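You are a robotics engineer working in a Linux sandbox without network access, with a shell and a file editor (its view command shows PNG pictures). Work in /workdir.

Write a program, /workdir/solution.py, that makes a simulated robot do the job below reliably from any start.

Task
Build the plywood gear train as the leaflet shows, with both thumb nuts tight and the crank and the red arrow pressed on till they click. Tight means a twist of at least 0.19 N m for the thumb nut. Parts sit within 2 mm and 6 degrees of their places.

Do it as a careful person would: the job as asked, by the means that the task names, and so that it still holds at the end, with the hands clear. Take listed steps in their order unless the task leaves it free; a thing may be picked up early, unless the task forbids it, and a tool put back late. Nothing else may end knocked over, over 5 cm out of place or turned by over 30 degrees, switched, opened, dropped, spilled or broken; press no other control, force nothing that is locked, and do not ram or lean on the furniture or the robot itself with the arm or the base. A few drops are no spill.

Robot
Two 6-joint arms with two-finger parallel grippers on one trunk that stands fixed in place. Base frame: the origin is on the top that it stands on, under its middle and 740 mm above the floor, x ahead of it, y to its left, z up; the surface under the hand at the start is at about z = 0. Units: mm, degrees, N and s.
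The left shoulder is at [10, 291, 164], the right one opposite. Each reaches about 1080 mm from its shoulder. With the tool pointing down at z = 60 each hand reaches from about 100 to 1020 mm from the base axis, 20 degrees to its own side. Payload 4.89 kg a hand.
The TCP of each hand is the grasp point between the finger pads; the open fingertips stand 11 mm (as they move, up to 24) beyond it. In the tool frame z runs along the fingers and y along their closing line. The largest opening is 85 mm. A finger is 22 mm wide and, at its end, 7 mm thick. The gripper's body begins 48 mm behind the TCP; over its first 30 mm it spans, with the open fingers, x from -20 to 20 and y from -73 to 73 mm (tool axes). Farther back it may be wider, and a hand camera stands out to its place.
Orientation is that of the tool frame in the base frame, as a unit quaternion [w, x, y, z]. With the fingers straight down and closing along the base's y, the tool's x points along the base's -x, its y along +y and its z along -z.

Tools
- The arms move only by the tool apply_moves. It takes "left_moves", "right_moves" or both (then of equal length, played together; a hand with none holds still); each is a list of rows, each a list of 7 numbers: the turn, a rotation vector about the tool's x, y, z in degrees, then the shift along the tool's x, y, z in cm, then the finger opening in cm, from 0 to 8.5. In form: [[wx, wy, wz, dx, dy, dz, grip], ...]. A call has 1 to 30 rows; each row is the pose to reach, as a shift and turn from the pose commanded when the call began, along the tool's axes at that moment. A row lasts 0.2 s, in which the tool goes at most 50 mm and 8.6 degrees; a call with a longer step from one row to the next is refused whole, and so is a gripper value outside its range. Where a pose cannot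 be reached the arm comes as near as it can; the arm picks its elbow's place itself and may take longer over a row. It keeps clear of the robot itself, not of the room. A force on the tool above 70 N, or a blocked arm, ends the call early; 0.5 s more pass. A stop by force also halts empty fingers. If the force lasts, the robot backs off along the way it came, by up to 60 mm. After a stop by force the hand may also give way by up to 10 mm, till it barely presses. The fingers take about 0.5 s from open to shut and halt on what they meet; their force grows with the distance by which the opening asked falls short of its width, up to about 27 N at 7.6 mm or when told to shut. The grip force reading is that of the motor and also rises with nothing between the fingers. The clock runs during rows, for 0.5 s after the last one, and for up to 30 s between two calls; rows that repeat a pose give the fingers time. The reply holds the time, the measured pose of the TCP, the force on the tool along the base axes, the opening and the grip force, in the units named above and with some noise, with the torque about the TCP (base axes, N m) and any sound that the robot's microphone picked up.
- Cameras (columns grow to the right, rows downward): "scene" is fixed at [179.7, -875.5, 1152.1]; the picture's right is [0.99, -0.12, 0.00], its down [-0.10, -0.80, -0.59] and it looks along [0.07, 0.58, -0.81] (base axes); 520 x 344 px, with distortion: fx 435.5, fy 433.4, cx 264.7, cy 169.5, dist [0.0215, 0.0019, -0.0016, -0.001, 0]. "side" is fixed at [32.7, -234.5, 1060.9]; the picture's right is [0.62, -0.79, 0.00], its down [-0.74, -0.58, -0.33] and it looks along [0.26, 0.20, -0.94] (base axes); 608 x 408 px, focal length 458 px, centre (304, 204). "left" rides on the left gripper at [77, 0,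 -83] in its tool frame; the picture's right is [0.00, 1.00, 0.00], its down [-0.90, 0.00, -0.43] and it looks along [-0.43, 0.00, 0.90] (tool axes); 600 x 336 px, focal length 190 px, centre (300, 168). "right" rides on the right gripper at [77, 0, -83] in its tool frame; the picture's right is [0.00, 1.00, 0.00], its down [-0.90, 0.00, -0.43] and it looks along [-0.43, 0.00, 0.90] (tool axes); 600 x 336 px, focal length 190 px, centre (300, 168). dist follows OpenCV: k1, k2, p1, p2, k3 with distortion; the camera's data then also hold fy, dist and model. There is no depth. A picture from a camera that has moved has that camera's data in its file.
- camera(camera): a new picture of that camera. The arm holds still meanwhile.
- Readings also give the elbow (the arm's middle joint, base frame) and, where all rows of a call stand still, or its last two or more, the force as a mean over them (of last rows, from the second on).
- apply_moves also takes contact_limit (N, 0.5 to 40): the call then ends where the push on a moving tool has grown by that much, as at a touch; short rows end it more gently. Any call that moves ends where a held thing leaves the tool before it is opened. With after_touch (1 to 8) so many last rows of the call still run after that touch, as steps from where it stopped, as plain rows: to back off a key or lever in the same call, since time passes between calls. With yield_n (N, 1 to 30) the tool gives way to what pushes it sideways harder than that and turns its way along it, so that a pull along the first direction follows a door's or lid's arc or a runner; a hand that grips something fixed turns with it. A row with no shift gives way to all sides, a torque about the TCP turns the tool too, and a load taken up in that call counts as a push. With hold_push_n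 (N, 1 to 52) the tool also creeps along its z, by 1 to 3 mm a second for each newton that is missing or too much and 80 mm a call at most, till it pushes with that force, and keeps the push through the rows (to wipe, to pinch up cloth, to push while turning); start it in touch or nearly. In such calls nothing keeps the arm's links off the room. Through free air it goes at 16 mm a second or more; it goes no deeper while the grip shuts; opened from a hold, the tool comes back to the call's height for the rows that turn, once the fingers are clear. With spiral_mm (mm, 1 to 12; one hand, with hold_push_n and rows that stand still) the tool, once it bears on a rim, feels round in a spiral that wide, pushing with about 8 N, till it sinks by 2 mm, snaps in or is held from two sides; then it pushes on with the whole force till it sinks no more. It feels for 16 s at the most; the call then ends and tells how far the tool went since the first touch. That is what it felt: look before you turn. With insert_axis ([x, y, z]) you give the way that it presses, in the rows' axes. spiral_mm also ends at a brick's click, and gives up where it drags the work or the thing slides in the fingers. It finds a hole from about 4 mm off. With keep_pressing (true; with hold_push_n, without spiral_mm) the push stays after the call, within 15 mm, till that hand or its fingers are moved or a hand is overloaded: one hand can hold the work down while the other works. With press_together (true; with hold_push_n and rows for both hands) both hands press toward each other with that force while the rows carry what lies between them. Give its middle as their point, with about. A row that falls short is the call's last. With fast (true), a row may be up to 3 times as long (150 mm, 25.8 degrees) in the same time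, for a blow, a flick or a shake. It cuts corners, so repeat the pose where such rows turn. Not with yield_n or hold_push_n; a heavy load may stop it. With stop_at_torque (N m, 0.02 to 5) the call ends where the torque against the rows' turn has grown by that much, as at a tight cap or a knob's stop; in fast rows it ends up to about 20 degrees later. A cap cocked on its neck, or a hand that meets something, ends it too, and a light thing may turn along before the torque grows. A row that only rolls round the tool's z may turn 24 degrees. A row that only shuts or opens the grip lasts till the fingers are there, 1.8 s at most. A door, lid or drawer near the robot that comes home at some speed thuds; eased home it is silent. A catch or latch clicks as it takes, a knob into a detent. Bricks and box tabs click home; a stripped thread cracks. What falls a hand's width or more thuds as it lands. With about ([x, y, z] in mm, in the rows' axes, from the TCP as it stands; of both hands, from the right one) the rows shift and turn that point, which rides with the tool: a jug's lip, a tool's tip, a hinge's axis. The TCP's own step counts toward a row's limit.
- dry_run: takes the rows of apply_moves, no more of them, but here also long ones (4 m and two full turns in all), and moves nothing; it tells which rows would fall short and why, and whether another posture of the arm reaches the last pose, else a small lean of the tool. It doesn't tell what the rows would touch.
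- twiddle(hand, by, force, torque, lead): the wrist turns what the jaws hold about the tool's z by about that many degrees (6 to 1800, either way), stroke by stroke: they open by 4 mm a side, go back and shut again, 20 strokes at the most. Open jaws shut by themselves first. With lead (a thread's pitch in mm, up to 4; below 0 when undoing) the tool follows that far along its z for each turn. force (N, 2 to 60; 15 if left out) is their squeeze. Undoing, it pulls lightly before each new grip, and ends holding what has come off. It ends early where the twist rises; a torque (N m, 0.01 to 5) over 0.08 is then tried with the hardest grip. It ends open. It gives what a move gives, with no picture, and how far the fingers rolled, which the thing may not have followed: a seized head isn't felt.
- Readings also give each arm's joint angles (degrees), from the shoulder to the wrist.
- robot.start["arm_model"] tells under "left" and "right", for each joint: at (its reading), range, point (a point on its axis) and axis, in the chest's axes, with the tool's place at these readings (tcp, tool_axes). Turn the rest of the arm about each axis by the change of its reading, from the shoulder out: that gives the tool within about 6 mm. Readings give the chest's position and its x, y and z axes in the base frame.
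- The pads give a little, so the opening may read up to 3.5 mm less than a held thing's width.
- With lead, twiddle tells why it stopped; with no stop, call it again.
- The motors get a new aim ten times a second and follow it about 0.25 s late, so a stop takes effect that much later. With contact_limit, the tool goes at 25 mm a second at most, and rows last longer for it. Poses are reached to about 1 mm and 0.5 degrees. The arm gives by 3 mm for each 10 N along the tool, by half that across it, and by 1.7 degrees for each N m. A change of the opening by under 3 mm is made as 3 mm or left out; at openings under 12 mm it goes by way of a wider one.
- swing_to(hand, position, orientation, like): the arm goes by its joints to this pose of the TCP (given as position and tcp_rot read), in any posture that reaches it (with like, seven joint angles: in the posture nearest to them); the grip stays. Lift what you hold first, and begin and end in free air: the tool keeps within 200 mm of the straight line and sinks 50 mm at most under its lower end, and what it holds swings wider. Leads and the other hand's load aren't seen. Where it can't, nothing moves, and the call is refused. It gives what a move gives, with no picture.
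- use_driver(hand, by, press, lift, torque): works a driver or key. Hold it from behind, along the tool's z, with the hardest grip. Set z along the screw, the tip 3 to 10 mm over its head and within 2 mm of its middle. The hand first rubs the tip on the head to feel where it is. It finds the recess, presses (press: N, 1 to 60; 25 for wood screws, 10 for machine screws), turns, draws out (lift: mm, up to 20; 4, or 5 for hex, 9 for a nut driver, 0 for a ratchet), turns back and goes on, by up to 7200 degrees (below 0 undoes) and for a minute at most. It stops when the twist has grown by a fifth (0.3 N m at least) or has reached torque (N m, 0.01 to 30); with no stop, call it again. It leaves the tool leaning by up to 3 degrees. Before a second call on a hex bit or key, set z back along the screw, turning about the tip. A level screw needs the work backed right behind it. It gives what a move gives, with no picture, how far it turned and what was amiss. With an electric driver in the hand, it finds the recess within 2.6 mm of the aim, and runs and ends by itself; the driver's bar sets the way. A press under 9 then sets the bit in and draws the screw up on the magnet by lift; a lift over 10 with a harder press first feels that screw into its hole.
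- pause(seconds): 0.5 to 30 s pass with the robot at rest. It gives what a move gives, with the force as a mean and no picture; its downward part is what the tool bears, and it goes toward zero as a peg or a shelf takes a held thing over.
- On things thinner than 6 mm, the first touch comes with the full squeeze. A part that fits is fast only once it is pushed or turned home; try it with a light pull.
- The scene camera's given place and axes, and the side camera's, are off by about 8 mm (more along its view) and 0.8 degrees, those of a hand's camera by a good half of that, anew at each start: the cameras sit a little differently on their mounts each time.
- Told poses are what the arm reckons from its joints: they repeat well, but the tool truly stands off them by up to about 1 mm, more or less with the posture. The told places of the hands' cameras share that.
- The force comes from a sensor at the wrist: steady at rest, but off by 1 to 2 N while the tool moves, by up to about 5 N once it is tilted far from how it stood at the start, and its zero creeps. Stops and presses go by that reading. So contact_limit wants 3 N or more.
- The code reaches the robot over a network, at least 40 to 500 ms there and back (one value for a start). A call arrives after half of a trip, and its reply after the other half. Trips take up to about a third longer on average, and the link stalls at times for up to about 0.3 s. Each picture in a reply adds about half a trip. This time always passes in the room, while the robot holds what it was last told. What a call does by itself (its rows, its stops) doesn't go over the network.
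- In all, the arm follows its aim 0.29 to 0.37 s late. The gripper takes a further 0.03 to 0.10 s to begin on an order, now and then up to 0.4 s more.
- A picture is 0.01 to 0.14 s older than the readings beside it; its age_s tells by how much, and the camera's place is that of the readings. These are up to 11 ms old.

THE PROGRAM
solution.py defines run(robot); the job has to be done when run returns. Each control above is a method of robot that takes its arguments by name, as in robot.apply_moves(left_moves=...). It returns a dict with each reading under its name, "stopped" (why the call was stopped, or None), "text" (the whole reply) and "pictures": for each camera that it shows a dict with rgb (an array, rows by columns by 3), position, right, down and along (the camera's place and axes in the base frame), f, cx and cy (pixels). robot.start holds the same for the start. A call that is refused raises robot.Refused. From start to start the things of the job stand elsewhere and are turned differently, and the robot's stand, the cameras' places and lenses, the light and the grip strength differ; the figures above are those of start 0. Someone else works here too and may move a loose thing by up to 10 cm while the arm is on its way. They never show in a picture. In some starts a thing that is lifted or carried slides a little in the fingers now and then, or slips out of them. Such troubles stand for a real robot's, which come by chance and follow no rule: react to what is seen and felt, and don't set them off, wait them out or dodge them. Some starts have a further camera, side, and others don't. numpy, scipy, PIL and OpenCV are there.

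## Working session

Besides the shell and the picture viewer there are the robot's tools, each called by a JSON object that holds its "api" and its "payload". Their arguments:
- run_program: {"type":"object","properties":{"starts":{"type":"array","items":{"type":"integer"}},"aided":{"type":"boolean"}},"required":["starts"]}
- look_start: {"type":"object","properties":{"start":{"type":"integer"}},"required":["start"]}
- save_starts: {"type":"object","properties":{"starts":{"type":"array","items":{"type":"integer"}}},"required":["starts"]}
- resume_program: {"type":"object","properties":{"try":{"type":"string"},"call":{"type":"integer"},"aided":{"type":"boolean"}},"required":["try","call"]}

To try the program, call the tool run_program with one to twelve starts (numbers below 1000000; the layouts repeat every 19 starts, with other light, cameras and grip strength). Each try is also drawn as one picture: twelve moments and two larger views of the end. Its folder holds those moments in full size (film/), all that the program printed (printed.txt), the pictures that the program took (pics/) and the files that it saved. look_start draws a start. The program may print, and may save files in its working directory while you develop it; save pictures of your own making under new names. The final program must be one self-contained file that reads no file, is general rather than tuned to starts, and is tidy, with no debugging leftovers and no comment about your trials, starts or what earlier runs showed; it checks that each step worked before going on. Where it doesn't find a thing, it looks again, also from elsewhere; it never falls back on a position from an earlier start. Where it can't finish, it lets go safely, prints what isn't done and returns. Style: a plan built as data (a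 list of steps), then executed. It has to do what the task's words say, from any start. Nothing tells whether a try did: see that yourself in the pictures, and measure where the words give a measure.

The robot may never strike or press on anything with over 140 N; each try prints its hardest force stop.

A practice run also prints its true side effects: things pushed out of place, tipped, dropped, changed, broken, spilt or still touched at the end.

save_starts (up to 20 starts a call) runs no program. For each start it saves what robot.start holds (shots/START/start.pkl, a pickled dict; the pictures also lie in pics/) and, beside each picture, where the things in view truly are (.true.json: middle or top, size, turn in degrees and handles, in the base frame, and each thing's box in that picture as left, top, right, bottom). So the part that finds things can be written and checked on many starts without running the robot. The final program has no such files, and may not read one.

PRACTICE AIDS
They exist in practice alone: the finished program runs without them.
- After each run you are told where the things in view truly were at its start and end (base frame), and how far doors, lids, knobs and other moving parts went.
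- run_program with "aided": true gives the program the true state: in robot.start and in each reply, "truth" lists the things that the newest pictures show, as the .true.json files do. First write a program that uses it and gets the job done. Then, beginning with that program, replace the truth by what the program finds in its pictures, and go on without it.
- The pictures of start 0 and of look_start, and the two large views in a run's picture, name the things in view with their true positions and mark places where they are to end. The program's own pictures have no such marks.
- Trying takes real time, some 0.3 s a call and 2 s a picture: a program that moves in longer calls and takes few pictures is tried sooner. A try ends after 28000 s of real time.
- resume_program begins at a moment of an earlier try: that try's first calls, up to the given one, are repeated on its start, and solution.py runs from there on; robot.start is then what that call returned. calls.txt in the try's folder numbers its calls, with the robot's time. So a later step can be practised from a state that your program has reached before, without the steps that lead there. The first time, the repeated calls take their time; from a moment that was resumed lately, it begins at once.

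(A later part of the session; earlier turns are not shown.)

```bash
cd /workdir && cat src/h_skills.py src/i_plan.py
```

```text
# ----------------------------------------------------------------------------
# Taking parts and fitting them.
# ----------------------------------------------------------------------------

TRIES = 7
HOVER = 108.0               # a load stays above this until the base has been seen again
TOUCH = 6.0                 # N
PUSHES = (14, 26, 38, 52)   # N, one after the other till a hub clicks
TIGHT = 0.27                # N m
THREAD = 1.0                # mm a turn
WIGGLES = (1.5, -1.5, 3, -3, 4.5, -4.5, 7, -7)      # turns that are tried where teeth stand on teeth
IN_HAND = (3, 1, 0.3, 0.3, 1, 3)                    # how far a load may lie off in the fingers,
SLID = (3, 1, 3, 0.5, 8, 3)                         # how far if it has slid,
ON_PIN = (0.4, 0.4, 5, 0.1, 0.1, 5)                 # and how far a part on its pin


@dataclass(eq=False)
class Step:
    """A part and its seat."""
    kind: Kind
    where: str
    x: float                    # along the base
    z: float                    # the height of the part's underside
    entry: float                # the height at which it meets its pin
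    driver: float = None        # the axle whose gear it meshes with or sits on
    fasten: object = None       # what is done once it has slid down
    proud: float = 0.0          # how far above its seat it stands till then

    def __str__(self):
        return f"the {self.kind.name} {self.where}"


class Handler(Planner):
    """Takes parts, sees how they lie in the hand, and sets them down."""

    def take(self, part, move, views):
        arm, kind, upward = move.arm, part.kind, self.on_base(part)
        self.park(self.other(arm))
        self.set_grip(arm, move.opening)
        self.travel(arm, backed(part.pose @ move.grasp, APPROACH, upward))
        view, solids = self.picture(arm), self.solids(part)
        spread = FLAT if off_level(part.pose) < 4 else FREE
        pose, support = fit(kind, part.pose, [view], solids, spread)
        if support < 0.2 or norm(apply(pose, kind.middle) - part.middle) > 3.5:
            raise Trouble(f"the {kind.name} has moved")
        part.pose, _ = fit(kind, pose, [view, view, *views], solids, spread, (1.5, 1, 1))
        tool = part.pose @ move.grasp
        self.feel(arm, tool, TOUCH, backed(tool, APPROACH - 10, upward))
        if norm(arm.pose[:3, 3] - tool[:3, 3]) < 3 and self.close_on(arm, part):
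            arm.hold[1, 3] = inverse(move.grasp)[1, 3]
            arm.origin = part.pose
        self.glide(arm, backed(tool, APPROACH, upward))
        if not arm.load:
            raise Trouble(f"the fingers did not close on the {kind.name} as they should")

    def close_on(self, arm, part):
        """Shuts the fingers. Returns whether they hold the part; if not, they open again."""
        opening = arm.grip
        self.set_grip(arm, 0)
        if -4.5 < arm.opening - part.kind.width < 2.5:
            arm.load, arm.hold = part, inverse(arm.pose) @ part.pose
        else:
            self.set_grip(arm, opening)
        return arm.load is part

    def see_load(self, view):
        """Finds how the load lies in the hand. Returns how well that fits."""
        arm = view.arm
        kind, expected = arm.load.kind, view.tool @ arm.hold
        axes = view.tool @ shift(apply(arm.hold, kind.middle))
        pose, support = fit(kind, expected, [view], (), IN_HAND, axes=axes)
        slides = [axes @ nudge([x, 0, z, 0, pitch, 0]) @ inverse(axes) @ expected
                  for x, z, pitch in itertools.product((0, -4, 4), (0, 4, 8), (0, -10, 10))]
        slid, better = max((fit(kind, start, [view], (), SLID, (4, 3, 2, 1.5, 1, 1), axes) for start in slides),
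                           key=lambda result: result[1])
        if better > support + 0.07:
            pose, support = slid, better
        arm.load.pose, arm.hold = pose, inverse(view.tool) @ pose
        return support

    def release(self, arm):
        part, arm.load = arm.load, None
        part.pose = arm.pose @ arm.hold
        self.set_grip(arm, part.kind.width + RELEASE)

    def rise(self, arm):
        """Draws the hand straight up, also from a push."""
        self.follow(arm, straight(arm.aim, backed(arm.aim, APPROACH, True)), 25)

    def set_down(self, arm, goal):
        self.travel(arm, backed(goal @ inverse(arm.hold), APPROACH, True))
        self.see_load(self.picture(arm))
        tool = goal @ inverse(arm.hold)
        self.feel(arm, backed(tool, -3, True), 4, backed(tool, APPROACH - 10, True))
        self.release(arm)
        self.rise(arm)

    def fetch(self, kind, seat):
        """Takes a part of the kind so that it can be put on the seat. Returns the move."""
        for _ in range(4):
            part = min(self.hunt(kind), key=lambda thing: norm(thing.middle - seat[:3, 3]))
            views = self.study(part)
            move, direct = self.choose_move(part, seat)
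            self.take(part, move, views)
            if direct:
                return move
            self.set_down(move.arm, move.goal)
        raise Trouble(f"the {kind.name} can't be taken the right way")

    def recover(self):
        """Gets the hands clear, and puts a load back where it was taken."""
        for arm in self.arms:
            for _ in range(2):
                with contextlib.suppress(Trouble):
                    if arm.pose[2, 3] < 160:
                        self.rise(arm)
                    if arm.load:
                        self.set_down(arm, arm.origin)
                    break


class Builder(Handler):
    """Fits parts on the base."""

    def gear_on(self, axle):
        return next(part for step, part in self.fitted.items() if step.x == axle and step.kind in GEARS)

    def seat(self, step, driven=True):
        """Where the step's part belongs, turned to suit the gear that drives it."""
        spin = 0.0
        if driven and step.driver is not None:
            spin = yaw_of(self.gear_on(step.driver).pose) - yaw_of(self.base.pose)
            spin = -wrap(spin, 36) * 10 / 18 if step.kind in GEARS else wrap(spin, 90)
        return self.base.pose @ flat(step.x, 0, step.z, spin)

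    def over(self, arm, step, twin, z):
        """The tool's pose with the load over its seat at that height."""
        return shift(0, 0, z - step.z) @ self.seat(step) @ twin @ inverse(arm.hold)

    @staticmethod
    def height(kind, pose):
        """How high the underside of an upright part is."""
        return apply(pose, kind.middle)[2] - kind.middle[2]

    def read_shaft(self, gear):
        """Finds how a fitted gear and its square are turned."""
        arm = self.nearest_arm(gear.middle)
        self.park(self.other(arm))
        top = apply(gear.pose, (gear.kind.height - 8) * Z)
        views = [view for view in (self.look_at(arm, top, 120, swing, STEEP_LAST) for swing in (0, 70, 70)) if view]
        if views and self.refit_base(views[-1]) > STILL_THERE:
            self.refit_spin(gear, views, np.arange(-0.5, 0.5, 0.25) * TOOTH[gear.kind])
            gear.pose = read_square(gear, views, self.solids(gear))

    def refit_spin(self, gear, views, spins=(0,)):
        fits = [fit(gear.kind, gear.pose @ turn(spin * Z), views, self.solids(gear), (0.3, 0.3, 0.3, 0.01, 0.01, 5))
                for spin in spins]
        pose, support = max(fits, key=lambda result: result[1])
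        if support > 0.25:
            gear.pose = gear.pose @ turn(wrap(yaw_of(pose) - yaw_of(gear.pose)) * Z)

    def line_up(self, arm, step):
        """Sees how the load, the base and the driving gear stand. Returns whether the base is in its place."""
        view = self.picture(arm)
        if self.see_load(view) < 0.15:
            raise Trouble(f"the {step.kind.name} has turned in the fingers")
        if self.refit_base(view) < STILL_THERE:
            return False
        if step.driver is not None:
            self.refit_spin(self.gear_on(step.driver), [view])
        return True

    def bring_over(self, arm, step, twin):
        """Brings the load to just above its pin."""
        for _ in range(3):
            self.travel(arm, self.over(arm, step, twin, HOVER))
            if self.line_up(arm, step):
                self.feel(arm, self.over(arm, step, twin, step.entry + 7), 4, self.over(arm, step, twin, HOVER - 3))
                if self.line_up(arm, step):
                    return
                self.rise(arm)
            self.find_base_again(arm)
        raise Trouble("the base is not to be seen well enough")

    def lower(self, arm, step, tool):
        """Slides the load down from that pose of the tool. It feels for the pin where the load bears
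        on a rim, and turns a gear a little where it stands on teeth."""
        rest, wiggles, spirals = step.z + step.proud, [0, *WIGGLES], 3
        while True:
            self.feel(arm, backed(tool, rest - 4.5 - self.height(step.kind, tool @ arm.hold), True), TOUCH + 2, tool)
            above = self.height(step.kind, arm.pose @ arm.hold) - rest
            if above < -3.2:
                raise Trouble(f"the {step.kind.name} meets nothing where its seat should be")
            if above < 1.8:
                return
            if step.kind in GEARS and step.driver is not None and 3.5 < above < 8.5 and len(wiggles) > 1:
                self.feel(arm, backed(arm.aim, 2, True), TOUCH)
                tool = about((arm.aim @ arm.hold)[:3, 3], (wiggles[1] - wiggles.pop(0)) * Z) @ arm.aim
            elif spirals:
                self.play(arm, [arm.aim] * 3, hold_push_n=8, spiral_mm=4, insert_axis=(-arm.pose[2, :3]).tolist())
                tool, spirals = arm.aim, spirals - 1
            else:
                raise Trouble(f"the {step.kind.name} does not go down")

    def find_on_pin(self, step, part, view):
        """Finds a part on its pin. Returns how far above its seat it is."""
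        self.refit_base(view)
        kind, seat = part.kind, self.seat(step)
        upright = turn(aligning(part.pose[:3, 2], Z * np.sign(part.pose[2, 2]))) @ part.pose
        starts = [shift(apply(seat, kind.middle + above * Z) - apply(upright, kind.middle)) @ upright
                  for above in (0, 3, 6, 10, 15)]
        pose, support = max((fit(kind, start, [view], self.solids(part), ON_PIN) for start in starts),
                            key=lambda result: result[1])
        above = self.height(kind, pose) - step.z
        if support < 0.22 or above < -2.2 or norm((apply(pose, kind.middle) - apply(seat, kind.middle))[:2]) > 2:
            self.fitted.pop(step, None)
            raise Trouble(f"the {kind.name} is not on its pin")
        part.pose = pose
        return above

    def slide_on(self, arm, step, twin):
        """Puts the load on its pin, lets go and sees that it is down."""
        part, tool = arm.load, self.over(arm, step, twin, step.entry + 4)
        for _ in range(3):
            self.lower(arm, step, tool)
            if step.driver is not None and step.kind is not ARROW:
                pose = arm.aim @ arm.hold
                spin = wrap(yaw_of(self.seat(step, False) @ twin) - yaw_of(pose))
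                self.feel(arm, about(pose[:3, 3], spin * Z) @ backed(arm.aim, 0.3, True), TOUCH)
            self.release(arm)
            if self.find_on_pin(step, part, self.picture(arm)) < step.proud + 2.5:
                self.fitted[step] = part
                return self.rise(arm)
            if not self.close_on(arm, part):
                break
            tool = arm.aim
        raise Trouble(f"the {step.kind.name} does not go down to its seat")

    def stand_over(self, arm, place, opening, sweep=0):
        """Brings the hand upright above the place, with room to roll by that sweep. Returns its pose at the place."""
        self.set_grip(arm, opening)
        tools = [pointing_down(place, arm.facing + swing) for swing in sorted(range(-180, 180, 15), key=abs)]
        for tool in tools:
            rolled = tool @ np.array([turn(roll * Z) for roll in range(0, sweep + 1, 15)])
            if self.gaps(arm, rolled, opening, self.solids(*self.fitted.values())).min() > 8:
                if self.go(arm, backed(tool, 45, True)):
                    return tool
        raise Trouble(f"the {arm.name} hand has no room over the base")

    def twiddle(self, arm, **arguments):
        """Turns a nut stroke by stroke. Returns whether it got as tight as asked."""
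        reply = self.call("twiddle", hand=arm.name, **arguments)
        arm.aim, arm.grip = arm.pose, arm.opening
        if arm.opening < NUT.width - 3:
            raise Trouble("the thumb nut is not between the fingers")
        return "torque asked for" in reply["text"]

    def screw_down(self, arm, step):
        """Runs the nut down its thread till it is tight."""
        nut, reach = self.fitted[step], (tip_reach(NUT.width) + 3) * Z
        tool = self.stand_over(arm, apply(self.seat(step), reach), NUT.width + 13, 180)
        above = self.find_on_pin(step, nut, self.picture(arm))
        tool[:3, 3] = apply(self.seat(step), reach)
        if self.feel(arm, backed(tool, above, True), TOUCH):
            raise Trouble("the fingers do not go round the thumb nut")
        for _ in range(7):
            left = arm.pose[2, 3] - tool[2, 3]
            if self.twiddle(arm, by=float(np.clip(360 * left / THREAD, 360, 1440)), torque=TIGHT,
                            lead=THREAD if left > 0 else 0.05):
                if self.find_on_pin(step, nut, self.picture(arm)) < 2.5:
                    return self.rise(arm)
                self.twiddle(arm, by=-180, lead=-THREAD)
                self.set_grip(arm, NUT.width + 13)
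        raise Trouble("the thumb nut does not get tight")

    def press_home(self, arm, step):
        """Presses the hub with the shut fingertips till it clicks."""
        if not self.snaps:
            tool = self.stand_over(arm, apply(self.seat(step), (ARROW.height + tip_reach(0)) * Z), 0)
            self.feel(arm, backed(tool, -2, True), TOUCH)
            if abs(arm.pose[2, 3] - tool[2, 3] - step.proud) > 3:
                raise Trouble(f"the fingertips do not meet the {step.kind.name}")
            for push in PUSHES:
                if not self.snaps:
                    self.play(arm, [arm.aim] * 8, hold_push_n=push)
            self.rise(arm)
        if not self.snaps:
            raise Trouble(f"the {step.kind.name} does not click")

    def attempt(self, step, arm):
        if step not in self.fitted:
            if step.fasten is Builder.press_home:
                self.read_shaft(self.gear_on(step.driver))
            seat = self.seat(step)
            move = self.fetch(step.kind, seat)
            arm, twin = move.arm, inverse(seat) @ move.goal
            self.bring_over(arm, step, twin)
            self.snaps = 0
            self.slide_on(arm, step, twin)
        if step.fasten:
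            self.park(self.other(arm))
            step.fasten(self, arm, step)

    def carry_out(self, step):
        """Does one step of the plan, trying again where something goes wrong."""
        for arm in self.arms:
            arm.caution = CAUTION
        for count in range(TRIES):
            try:
                return self.attempt(step, self.arms[count % 2])
            except Trouble as trouble:
                print(f"{step}: {trouble}")
                self.recover()
        raise Trouble(f"{step} went wrong {TRIES} times")


# ----------------------------------------------------------------------------
# The plan, in the leaflet's order.
# ----------------------------------------------------------------------------

SCREWED = {"fasten": Builder.screw_down, "proud": 5.8}
PRESSED = {"fasten": Builder.press_home, "proud": 1.2}
PLAN = [
    Step(SHORT_SPACER, "on the third axle", AXLES[2], WASHER_TOP, AXLE_TOPS[2]),
    Step(TALL_SPACER, "on the fourth axle", AXLES[3], WASHER_TOP, AXLE_TOPS[3]),
    Step(PINION, "on the first axle", AXLES[0], WASHER_TOP, AXLE_TOPS[0]),
    Step(DOUBLE_GEAR, "on the second axle", AXLES[1], WASHER_TOP, AXLE_TOPS[1], driver=AXLES[0]),
    Step(DOUBLE_GEAR, "on the third axle", AXLES[2], WASHER_TOP + 9, AXLE_TOPS[2], driver=AXLES[1]),
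    Step(OUTPUT_GEAR, "on the fourth axle", AXLES[3], WASHER_TOP + 18, AXLE_TOPS[3], driver=AXLES[2]),
    Step(SLEEVE, "on the first post", POSTS[0], PLATE_TOP, POST_TOP),
    Step(SLEEVE, "on the second post", POSTS[1], PLATE_TOP, POST_TOP),
    Step(BRIDGE, "on the sleeves", 0, BRIDGE_SEAT, SQUARE_TOP),
    Step(NUT, "tight on the first post", POSTS[0], NUT_SEAT, POST_TOP, **SCREWED),
    Step(NUT, "tight on the second post", POSTS[1], NUT_SEAT, POST_TOP, **SCREWED),
    Step(ARROW, "pressed on the output gear", AXLES[3], SHOULDER, SQUARE_TOP, driver=AXLES[3], **PRESSED),
    Step(CRANK, "pressed on the drive pinion", AXLES[0], SHOULDER, SQUARE_TOP, driver=AXLES[0], **PRESSED),
]


def run(robot):
    builder, to_do = Builder(robot), list(PLAN)
    try:
        builder.survey()
        while to_do:
            builder.carry_out(to_do[0])
            to_do.pop(0)
        print("The gear train is built.")
    except Trouble as trouble:
        print(f"Stopped, because {trouble}. Not done: {'; '.join(map(str, to_do))}.")
    builder.recover()
    for arm in builder.arms:
        with contextlib.suppress(Trouble):
            builder.park(arm)
```

```bash
cd /workdir && cat src/d_vision.py src/d_vision2.py
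```

```text
# ----------------------------------------------------------------------------
# Seeing: shapes are laid over the hand cameras' pictures and moved till they fit.
# ----------------------------------------------------------------------------

GAMMA = 2.0                             # edges lie truest in linear light
FLAT = (30, 30, 0.3, 0.1, 0.1, 20)      # how far a fit may move a pose: x, y, z and the three turns
LYING = (30, 30, 1, 20, 20, 20)
FREE = (30, 30, 10, 20, 20, 20)


def ramp(value, low, high):
    return np.clip((value - low) / (high - low), 0, 1)


def sample(image, pixels, mode=cv2.INTER_LINEAR):
    return cv2.remap(image, pixels.astype("f4"), None, mode, borderMode=cv2.BORDER_CONSTANT)


class View:
    """A picture from a hand's camera, with the parts of the robot that may be in it."""

    def __init__(self, picture, arm, other):
        told = frame(picture["right"], picture["down"], picture["along"], picture["position"])
        self.arm = arm
        self.tool = told @ inverse(CAMERA_MOUNT)
        self.tool[:3, 3] = arm.pose[:3, 3]
        self.fingers = [solid.moved(self.tool) for solid in finger_solids(arm.opening)]
        self.links = np.vstack([arm.balls()[0, :24], other.balls()[0]])
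        self.rgb = np.asarray(picture["rgb"])
        self.size = np.array(self.rgb.shape[1::-1])
        self.f, self.centre = picture["f"], np.array([picture["cx"], picture["cy"]]) - 0.5

    @property
    def camera(self):
        return self.tool @ self.arm.mount

    def pixels(self, local):
        """Where points, given in the camera's frame, fall in the picture."""
        return local[..., :2] / np.maximum(local[..., 2:], 1e-3) * self.f + self.centre

    def project(self, points):
        return self.pixels(apply(inverse(self.camera), points))

    def ground(self, pixels, z):
        """Where the rays through the pixels reach that height."""
        camera = self.camera
        rays = np.concatenate([(pixels - self.centre) / self.f, np.ones(pixels.shape[:-1] + (1,))], -1)
        rays = rays @ camera[:3, :3].T
        return camera[:3, 3] + rays * ((z - camera[2, 3]) / np.minimum(rays[..., 2], -1e-3))[..., None]

    def sees(self, points, solids=(), grow=1.5):
        """Which points are in the picture and hidden neither by the robot nor by the solids."""
        eye, pixels = self.camera[:3, 3], self.project(points)
        seen = ((pixels > 1) & (pixels < self.size - 2)).all(1)
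        rays, toward_links = points - eye, self.links[:, :3] - eye
        along = np.clip(unit(rays) @ toward_links.T, 0, np.linalg.norm(rays, axis=1)[:, None])
        closest = (toward_links ** 2).sum(1) - 2 * along * (unit(rays) @ toward_links.T) + along ** 2
        seen &= (closest > self.links[:, 3] ** 2).all(1)
        for solid in self.fingers:
            seen &= ~solid.hides(eye, points, 1.5)
        for solid in solids:
            seen &= ~solid.hides(eye, points, grow)
        return seen

    @functools.lru_cache(maxsize=4)
    def colours(self):
        """Each pixel's brightness, and its logs of red and of blue over green."""
        smooth = cv2.GaussianBlur(self.rgb.astype("f4"), (0, 0), 0.6)
        logs = np.log(smooth + 6)
        return smooth.mean(2), logs[..., ::2] - logs[..., 1:2]

    @functools.lru_cache(maxsize=10)
    def gradients(self):
        """The slopes of each colour along the rows and the columns, and the slope of a faint edge."""
        linear = cv2.GaussianBlur((self.rgb.astype("f4") + 8) ** GAMMA, (0, 0), 0.6)
        level = cv2.blur(linear, (9, 9)) ** (1 / GAMMA)
        faint = (2.3 + 0.09 * level.mean(2, keepdims=True)) * GAMMA * level ** (GAMMA - 1)
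        return [image.round().astype("i2") for image in (cv2.Scharr(linear, -1, 1, 0) / 32,
                                                         cv2.Scharr(linear, -1, 0, 1) / 32, faint)]

    def paint(self, colour):
        """How well each pixel agrees with the colour, from 0 to 1."""
        light, chroma = self.colours()
        pale, deep, spread = map(np.float32, PAINTS[colour])
        off = chroma - np.float32(self.arm.cast) - pale
        off -= np.clip(off @ (deep - pale) / norm(deep - pale) ** 2, 0, 1)[..., None] * (deep - pale)
        agreement = 1 / (1 + ((off ** 2).sum(2) / spread ** 2) ** 2)
        if colour in ("white", "grey", "wood", "brass", "yellow"):
            agreement = np.maximum(agreement, ramp(light, 215, 238) * (0.9 if colour in ("white", "wood") else 0.6))
        if colour in ("white", "black"):
            window = 1 + 2 * round(32 * self.f / max(self.camera[2, 3], 130))
            contrast = light / (cv2.medianBlur(light.astype("u1"), window) + 1.0)
            agreement *= ramp(contrast, 0.95, 1.2) if colour == "white" else ramp(contrast, 0.9, 0.65)
        return agreement.astype("f4")

    @functools.lru_cache(maxsize=6)
    def edge_maps(self):
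        """For eight directions, stacked: how clear an edge of that direction is near each pixel."""
        *slopes, faint = self.gradients()
        gx, gy = (slope / faint.astype("f4") for slope in slopes)
        xx, xy, yy = (gx * gx).sum(2), (gx * gy).sum(2), (gy * gy).sum(2)
        maps = []
        for c, s, _ in (np.float32(toward(22.5 * k)) for k in range(8)):
            across = np.maximum(xx * s * s - 2 * xy * c * s + yy * c * c, 0)
            clarity = across / (across + 1) * (across / (xx + yy + 1e-6)) ** 3
            maps.append(np.maximum(clarity, 1.2 * cv2.GaussianBlur(clarity, (0, 0), 2)).astype("f2"))
        return np.array(maps)

    def open_pixels(self, solids):
        """Where in the picture the table is hidden neither by the robot nor by the solids."""
        pixels = np.dstack(np.meshgrid(*(np.arange(1.5, size, 4) for size in self.size)))
        seen = self.sees(self.ground(pixels, 0).reshape(-1, 3), solids).reshape(pixels.shape[:2])
        return cv2.resize(seen.astype("f4"), tuple(self.size))

    def nearest_edges(self, pixels, normals, width):
        """How far along each normal the picture's nearest matching edge lies, and how clear it is."""
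        steps = np.arange(-round(5 * width + 2), round(5 * width + 2) + 1) / 2
        lines = pixels[:, None] + steps[:, None] * normals[:, None]
        *slopes, faint = self.gradients()
        faint = sample(faint, pixels[:, None]) + 1e-3
        gx, gy = (sample(slope, lines, cv2.INTER_CUBIC) / faint for slope in slopes)
        across = ((gx * normals[:, :1, None] + gy * normals[:, 1:, None]) ** 2).sum(2)
        strength = np.sqrt(across)
        peaks = (strength[:, 1:-1] >= strength[:, :-2]) & (strength[:, 1:-1] >= strength[:, 2:])
        clarity = strength / (strength + 1) * (across / ((gx ** 2 + gy ** 2).sum(2) + 1e-6)) ** 2
        clarity = clarity[:, 1:-1] * peaks
        best, rows = (clarity * np.exp(-0.5 * (steps[1:-1] / width) ** 2)).argmax(1), np.arange(len(pixels))
        a, b, c = (strength[rows, best + k] for k in range(3))
        finer = 0.25 * (a - c) / np.minimum(a - 2 * b + c, -1e-6) * peaks[rows, best]
        return steps[best + 1] + finer, clarity[rows, best]

    def compare(self, kind, pose, solids, width):
        """The kind's seen edge points, how their places in the picture change as they move, their
        offsets from the picture's edges, and the trust in these."""
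        camera = self.camera
        eye = apply(inverse(pose), camera[:3, 3])
        points, along, lengths = (column[0] for column in kind.shape.outline(eye[None]))
        seen = lengths > 0
        for solid in kind.shape.solids:
            seen &= ~solid.hides(eye, points, -0.7)
        points, along = apply(pose, points[seen]), along[seen] @ pose[:3, :3].T
        seen = self.sees(points, solids)
        if not seen.any():
            return np.zeros((0, 3)), np.zeros((0, 3)), np.zeros(0), np.zeros(0)
        points, along = points[seen], along[seen]
        local = apply(inverse(camera), points)
        pixels = self.pixels(local)
        normals = unit(self.project(points + 0.1 * along) - pixels)[:, ::-1] * (1, -1)
        offsets, clarity = self.nearest_edges(pixels, normals, width)
        pulls = np.column_stack([normals, -(normals * local[:, :2]).sum(1) / local[:, 2]]) * self.f / local[:, 2:]
        return points, pulls @ camera[:3, :3].T, offsets, clarity / (1 + (offsets / (0.6 * width)) ** 2)


def leverage(axes, points, pulls):
    """How shifts along and turns about the axes move the points in the picture."""
    points, pulls = apply(inverse(axes), points), pulls @ axes[:3, :3]
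    return np.hstack([pulls, np.radians(np.cross(points, pulls))])


def near(solids, place, reach):
    return [solid for solid in solids if solid.distance(place) < reach]


def fit(kind, start, views, solids=(), spread=FREE, widths=(3, 2, 1.5, 1, 1), axes=None):
    """Moves a pose till the kind's edges lie on the pictures'. Returns it with the share that do."""
    middle = apply(start, kind.middle)
    axes = shift(middle) if axes is None else axes
    solids = near(solids, middle, kind.radius + 90)
    stiffness = np.diag(1 / np.square(spread))
    change, pose = np.zeros(6), start
    for width in widths:
        points, pulls, offsets, trust = map(np.concatenate, zip(*(view.compare(kind, pose, solids, width)
                                                                  for view in views)))
        if len(trust) < 10:
            return start, 0.0
        rows = leverage(shift(axes[:3, :3] @ change[:3]) @ axes, points, pulls)
        change += np.linalg.solve(rows.T * trust @ rows + stiffness, rows.T @ (trust * offsets) - stiffness @ change)
        pose = axes @ nudge(change) @ inverse(axes) @ start
    return rigid(pose), float(trust.mean())


def calibrate(arms, pose, close, far):
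    """Fits the base's pose together with the way that each camera sits on its mount: first to the
    close pictures, then to the far ones too. Returns the pose and how well the poorer camera agrees."""
    stiffness = np.diag(1 / np.square([30, 30, 20] + [4, 4, 6, 0.5, 0.5, 0.3] * 2))
    change, start = np.zeros(15), pose
    stages = [(close, width) for width in (10, 10, 8, 8, 6, 5, 4, 3, 2, 1.5)]
    for views, width in stages + [(close + far, width) for width in (3, 2, 2, 1.5, 1, 1)]:
        normal, right_side, support = stiffness.copy(), -stiffness @ change, {arm: [0] for arm in arms}
        for view in views:
            points, pulls, offsets, trust = view.compare(BASE, pose, (), width)
            rows = np.hstack([leverage(shift(pose[:3, 3]), points, pulls)[:, [0, 1, 5]],
                              *(-leverage(view.camera, points, pulls) * (view.arm is arm) for arm in arms)])
            normal += rows.T * trust @ rows / width ** 2
            right_side += rows.T @ (trust * offsets) / width ** 2
            support[view.arm].extend(trust)
        change += np.linalg.solve(normal, right_side)
        pose = shift(*change[:2], 0) @ start @ turn(change[2] * Z)
        for arm, six in zip(arms, change[3:].reshape(2, 6)):
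            arm.mount = CAMERA_MOUNT @ nudge(six)
    return pose, min(np.mean(trust) for trust in support.values())


def colour_cast(view):
    """How far the camera's colours are off, judged by the mat."""
    table = np.array([(x, y, 0) for x in range(130, 480, 10) for y in range(-450, 550, 10)], float)
    chroma = sample(view.colours()[1], view.project(table[view.sees(table)])[None])[0]
    green = np.array([-0.22, -0.18])
    for spread in (0.25, 0.15, 0.1, 0.1):
        green = np.median(chroma[np.linalg.norm(chroma - green, axis=1) < spread], axis=0)
    return green - (-0.28, -0.125)


def left_edge(views):
    """Where the green mat ends on the left, at the wall."""
    ys = np.arange(450.0, 1000.0, 4)
    edges = []
    for view, x in itertools.product(views, range(150, 500, 50)):
        points = np.column_stack([np.full(len(ys), x), ys, 0 * ys])
        green, seen = -sample(view.colours()[1], view.project(points)[None])[0, :, 0], view.sees(points)
        step = np.r_[-np.ones(6), np.ones(6)]
        drop = np.convolve(green, step, "same") * (np.convolve(seen, np.abs(step), "same") == len(step))
        if drop.max() > 0.6:
            edges.append(ys[drop.argmax()])
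    return float(np.median(edges)) if len(edges) > 2 else None


# ----------------------------------------------------------------------------
# Searching: colour tells where to look, and many poses are tried there.
# ----------------------------------------------------------------------------

TABLE = (90, 560, -700, 760)        # where things are looked for: x and y from and to
PLAIN = 0.62                        # how sure a find is that needs no rival
SUPPORTS = {GEAR_BOARD: BOARD_TOP, BRIDGE_BOARD: BOARD_TOP, BASE: PLATE_TOP}


def rotations(vectors):
    return Rotation.from_rotvec(vectors, degrees=True).as_matrix()


class Search:
    """A search in some pictures, among things that are already known."""

    def __init__(self, views, known):
        self.views = views
        self.known = []
        self.solids = []
        self.open = {view: view.open_pixels([]) for view in views}
        self.random = np.random.default_rng(0)
        for thing in known:
            self.add(thing)

    def add(self, thing):
        """What a known thing covers in the pictures is left out from now on; boards are searched on."""
        self.known.append(thing)
        if thing.kind not in (GEAR_BOARD, BRIDGE_BOARD):
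            self.solids += thing.solids()
            for view, solid in itertools.product(self.views, thing.solids()):
                corners = apply(inverse(view.camera) @ solid.pose, solid.corners(1.0))
                if corners[:, 2].max() > 30:
                    corners[:, 2] = np.maximum(corners[:, 2], 30)
                    cv2.fillConvexPoly(self.open[view], cv2.convexHull(view.pixels(corners).round().astype("i4")), 0)

    def floor(self, kind, points):
        """The height at which the kind would rest at the points."""
        heights = np.zeros(points.shape[:-1])
        for thing in self.known:
            if thing.kind in SUPPORTS:
                local = np.abs((points[..., :2] - thing.pose[:2, 3]) @ thing.pose[:2, :2])
                top = CRADLE_TOP if (kind, thing.kind) == (BRIDGE, BRIDGE_BOARD) else SUPPORTS[thing.kind]
                heights[(local < thing.kind.shape.solids[0].half[:2] - 2.5).all(-1)] = top
        return heights

    def resting(self, kind, turns, anchors, places):
        """Poses with these turns, with the anchor points over these places, let down onto the table."""
        poses = np.tile(np.eye(4), (len(turns), 1, 1))
        poses[:, :3, :3] = turns
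        poses[:, :2, 3] = places - (turns @ anchors[..., None])[:, :2, 0]
        if not kind.yaws:
            hull = kind.hull @ turns.transpose(0, 2, 1) + poses[:, None, :3, 3]
            poses[:, 2, 3] = (self.floor(kind, hull) - hull[..., 2]).max(1)
        return poses

    def seeds(self, kind, area):
        """Places in the area with a patch of the kind's colour, the likeliest first."""
        colour, size = kind.colour, kind.patch_size
        step = max(2.5, size / 12)
        grid = np.dstack(np.meshgrid(np.arange(*area[:2], step), np.arange(*area[2:], step), 0.0))
        grid[..., 2] = self.floor(kind, grid) + kind.patch_height
        total, weight = 0, 0.02
        for view in self.views:
            pixels = view.project(grid)
            seen = sample(self.open[view], pixels) * (250 / np.linalg.norm(grid - view.camera[:3, 3], axis=2)) ** 3
            total, weight = total + seen * sample(view.paint(colour), pixels), weight + seen
        middle, around = (cv2.GaussianBlur(total / weight, (0, 0), k * size / step) for k in (0.4, 1.2))
        response = middle - around
        peaks = (response > 0.07) & (response >= cv2.dilate(response, np.ones((1 + int(2 * size / step),) * 2)))
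        peaks &= response > 0.25 * response.max()
        return grid[peaks][np.argsort(-response[peaks])][:10]

    def best_views(self, kind, place, count):
        """The views that show most of the kind at that place."""
        ring = place + np.column_stack([circle(0.7 * kind.radius, corners=12), np.zeros(12)])
        worth = {view: sample(self.open[view], view.project(ring)[None]).mean() ** 2
                 / (norm(view.camera[:3, 3] - place) + kind.radius) for view in self.views}
        ranked = sorted(self.views, key=worth.get, reverse=True)[:count]
        return [view for view in ranked if worth[view] > 0.4 * worth[ranked[0]]]

    def scores(self, kind, poses, views):
        """How much of the right colours and edges each pose covers."""
        shape, total = kind.shape, np.zeros(len(poses))
        for view in views:
            local = inverse(view.camera) @ poses
            turns, origins = local[:, :3, :3].transpose(0, 2, 1), local[:, None, :3, 3]
            eyes = -(origins @ local[:, :3, :3])[:, 0]
            for colour, spots in shape.spots.items():
                pixels = view.pixels(spots[:, :3] @ turns + origins)
                worth = (sample(view.paint(colour), pixels) - 0.4) * sample(self.open[view], pixels)
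                area = np.maximum(cosines(eyes, spots[:, :3], spots[:, 3:6]), 0) * spots[:, 6]
                total += 2 * (worth * area).sum(1) / spots[:, 6].sum() / len(shape.spots)
            points, along, lengths = shape.outline(eyes, 1 + len(shape.edges) // 130 * 2)
            points = points @ turns + origins
            pixels = view.pixels(points)
            along = (view.pixels(points + along @ turns) - pixels) * points[..., 2:] / view.f
            sector = np.round(np.arctan2(along[..., 1], along[..., 0]) * 8 / np.pi).astype(int) % 8
            column, row = np.moveaxis(np.clip(pixels + 0.5, 0, view.size - 1).astype(int), 2, 0)
            worth = (view.edge_maps()[sector, row, column] - 0.3) * sample(self.open[view], pixels)
            total += 2 * (worth * lengths * np.linalg.norm(along, axis=2)).sum(1) / shape.edges[:, 12].sum()
        return total / len(views)

    def climb(self, kind, turns, seed, views, tilting, keep=10, brood=20):
        """Starts from each turn at the seed and improves the best poses by trial. Returns them, the best first."""
        anchor, size = kind.patch.mean(0), kind.patch_size
        anchors = anchor + (self.random.choice(kind.patch, len(turns)) - anchor) * self.random.random((len(turns), 1))
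        poses = self.resting(kind, turns, anchors, seed[:2])
        poses = poses[np.argsort(-self.scores(kind, poses, views))[:keep]]
        for scale in (1, 0.8, 0.6, 0.4, 0.3, 0.2, 0.12, 0.07):
            young = np.repeat(poses, brood, 0)
            steps = self.random.normal(0, scale, (len(young), 5)) * (np.arange(len(young)) % brood > 0)[:, None]
            turns = rotations(steps[:, 2:] * (tilting, tilting, 1) * min(13, 700 / kind.radius)) @ young[:, :3, :3]
            places = (young[:, :3, :3] @ anchor + young[:, :3, 3])[:, :2] + steps[:, :2] * (2 + 0.2 * size)
            young = self.resting(kind, turns, anchor, places)
            scores = self.scores(kind, young, views).reshape(-1, brood)
            poses = young[scores.argmax(1) + brood * np.arange(len(scores))]
        return poses[np.argsort(-scores.max(1))]

    def likeness(self, kind, pose, views):
        """From 0 to 1: whether enough of the kind in that pose is in sight and has the right colours."""
        facing, seen, agreeing = 1e-6, 1e-6, 0
        for view, (colour, spots) in itertools.product(views, kind.shape.spots.items()):
            eye = apply(inverse(pose), view.camera[:3, 3])
            area = np.maximum(cosines(eye[None], spots[:, :3], spots[:, 3:6]), 0) * spots[:, 6]
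            pixels = view.project(apply(pose, spots[:, :3]))[None]
            in_sight = area * sample(self.open[view], pixels)
            facing, seen = facing + area.sum(), seen + in_sight.sum()
            agreeing += (in_sight * sample(view.paint(colour), pixels)).sum()
        return ramp(seen / facing, 0.1, 0.5) * ramp(agreeing / seen, 0.15, 0.45)

    def polish(self, kind, pose, views):
        """Fits a pose to the edges, level if it is nearly so. Returns it and how sure it is."""
        widths = (8, 5, 3, 2, 1.5, 1, 1) if kind.radius > 100 else (2.5, 2, 1.5, 1, 1)
        if off_level(pose) > 4:
            pose, support = fit(kind, pose, views, self.solids, LYING, widths)
        if off_level(pose) <= 4:
            level = turn(aligning(pose[:3, 2], Z * np.sign(pose[2, 2]))) @ pose
            pose = self.resting(kind, level[None, :3, :3], kind.middle, apply(pose, kind.middle)[:2])[0]
            pose, support = fit(kind, pose, views, self.solids, FLAT, widths)
        return pose, (support + 0.3 * self.scores(kind, pose[None], views)[0]) * self.likeness(kind, pose, views)

    def spun(self, kind, pose, views):
        """The pose turned about its axis to where it fits best."""
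        if kind is LEAFLET or not kind.period:
            return pose
        spins = pose @ np.array([turn(angle * Z) for angle in np.arange(0, kind.period, 2.0)])
        return spins[self.scores(kind, spins, views).argmax()]

    def examine(self, kind, seed):
        """The pose that fits best at the seed, and how sure it is."""
        large = kind.radius > 100
        views = self.best_views(kind, seed, 4 if large else 3)
        if not views:
            return None, 0.0
        upright = rotations(np.outer(np.linspace(*kind.yaws or (0, 360), 900 if large else 180), Z))
        starts = [(upright, False)]
        if not kind.yaws:
            starts.append((Rotation.random(700, self.random).as_matrix(), True))
            if not kind.reversible:
                starts.append((upright @ rotations([180, 0, 0]), False))
        found = []
        for turns, tilting in starts:
            poses = self.climb(kind, turns, seed, views, tilting, keep=12 if tilting else 6)
            for pose in poses[:3 if tilting or large else 1]:
                pose, sure = self.polish(kind, self.spun(kind, pose, views), views)
                found.append((pose, sure - 0.03 * (off_level(pose) > 4)))
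        return max(found, key=lambda result: result[1])

    def find(self, kind, area=TABLE):
        """The likeliest thing of the kind in the area, or None, and how sure that is."""
        best, surest = None, 0.0
        for seed in self.seeds(kind, area):
            pose, sure = self.examine(kind, seed)
            if sure > surest and not (kind.yaws and self.floor(kind, pose[None, :3, 3]).any()):
                best, surest = Thing(kind, pose), sure
            if sure > PLAIN and kind.radius < 100:
                break
        return best, surest
```

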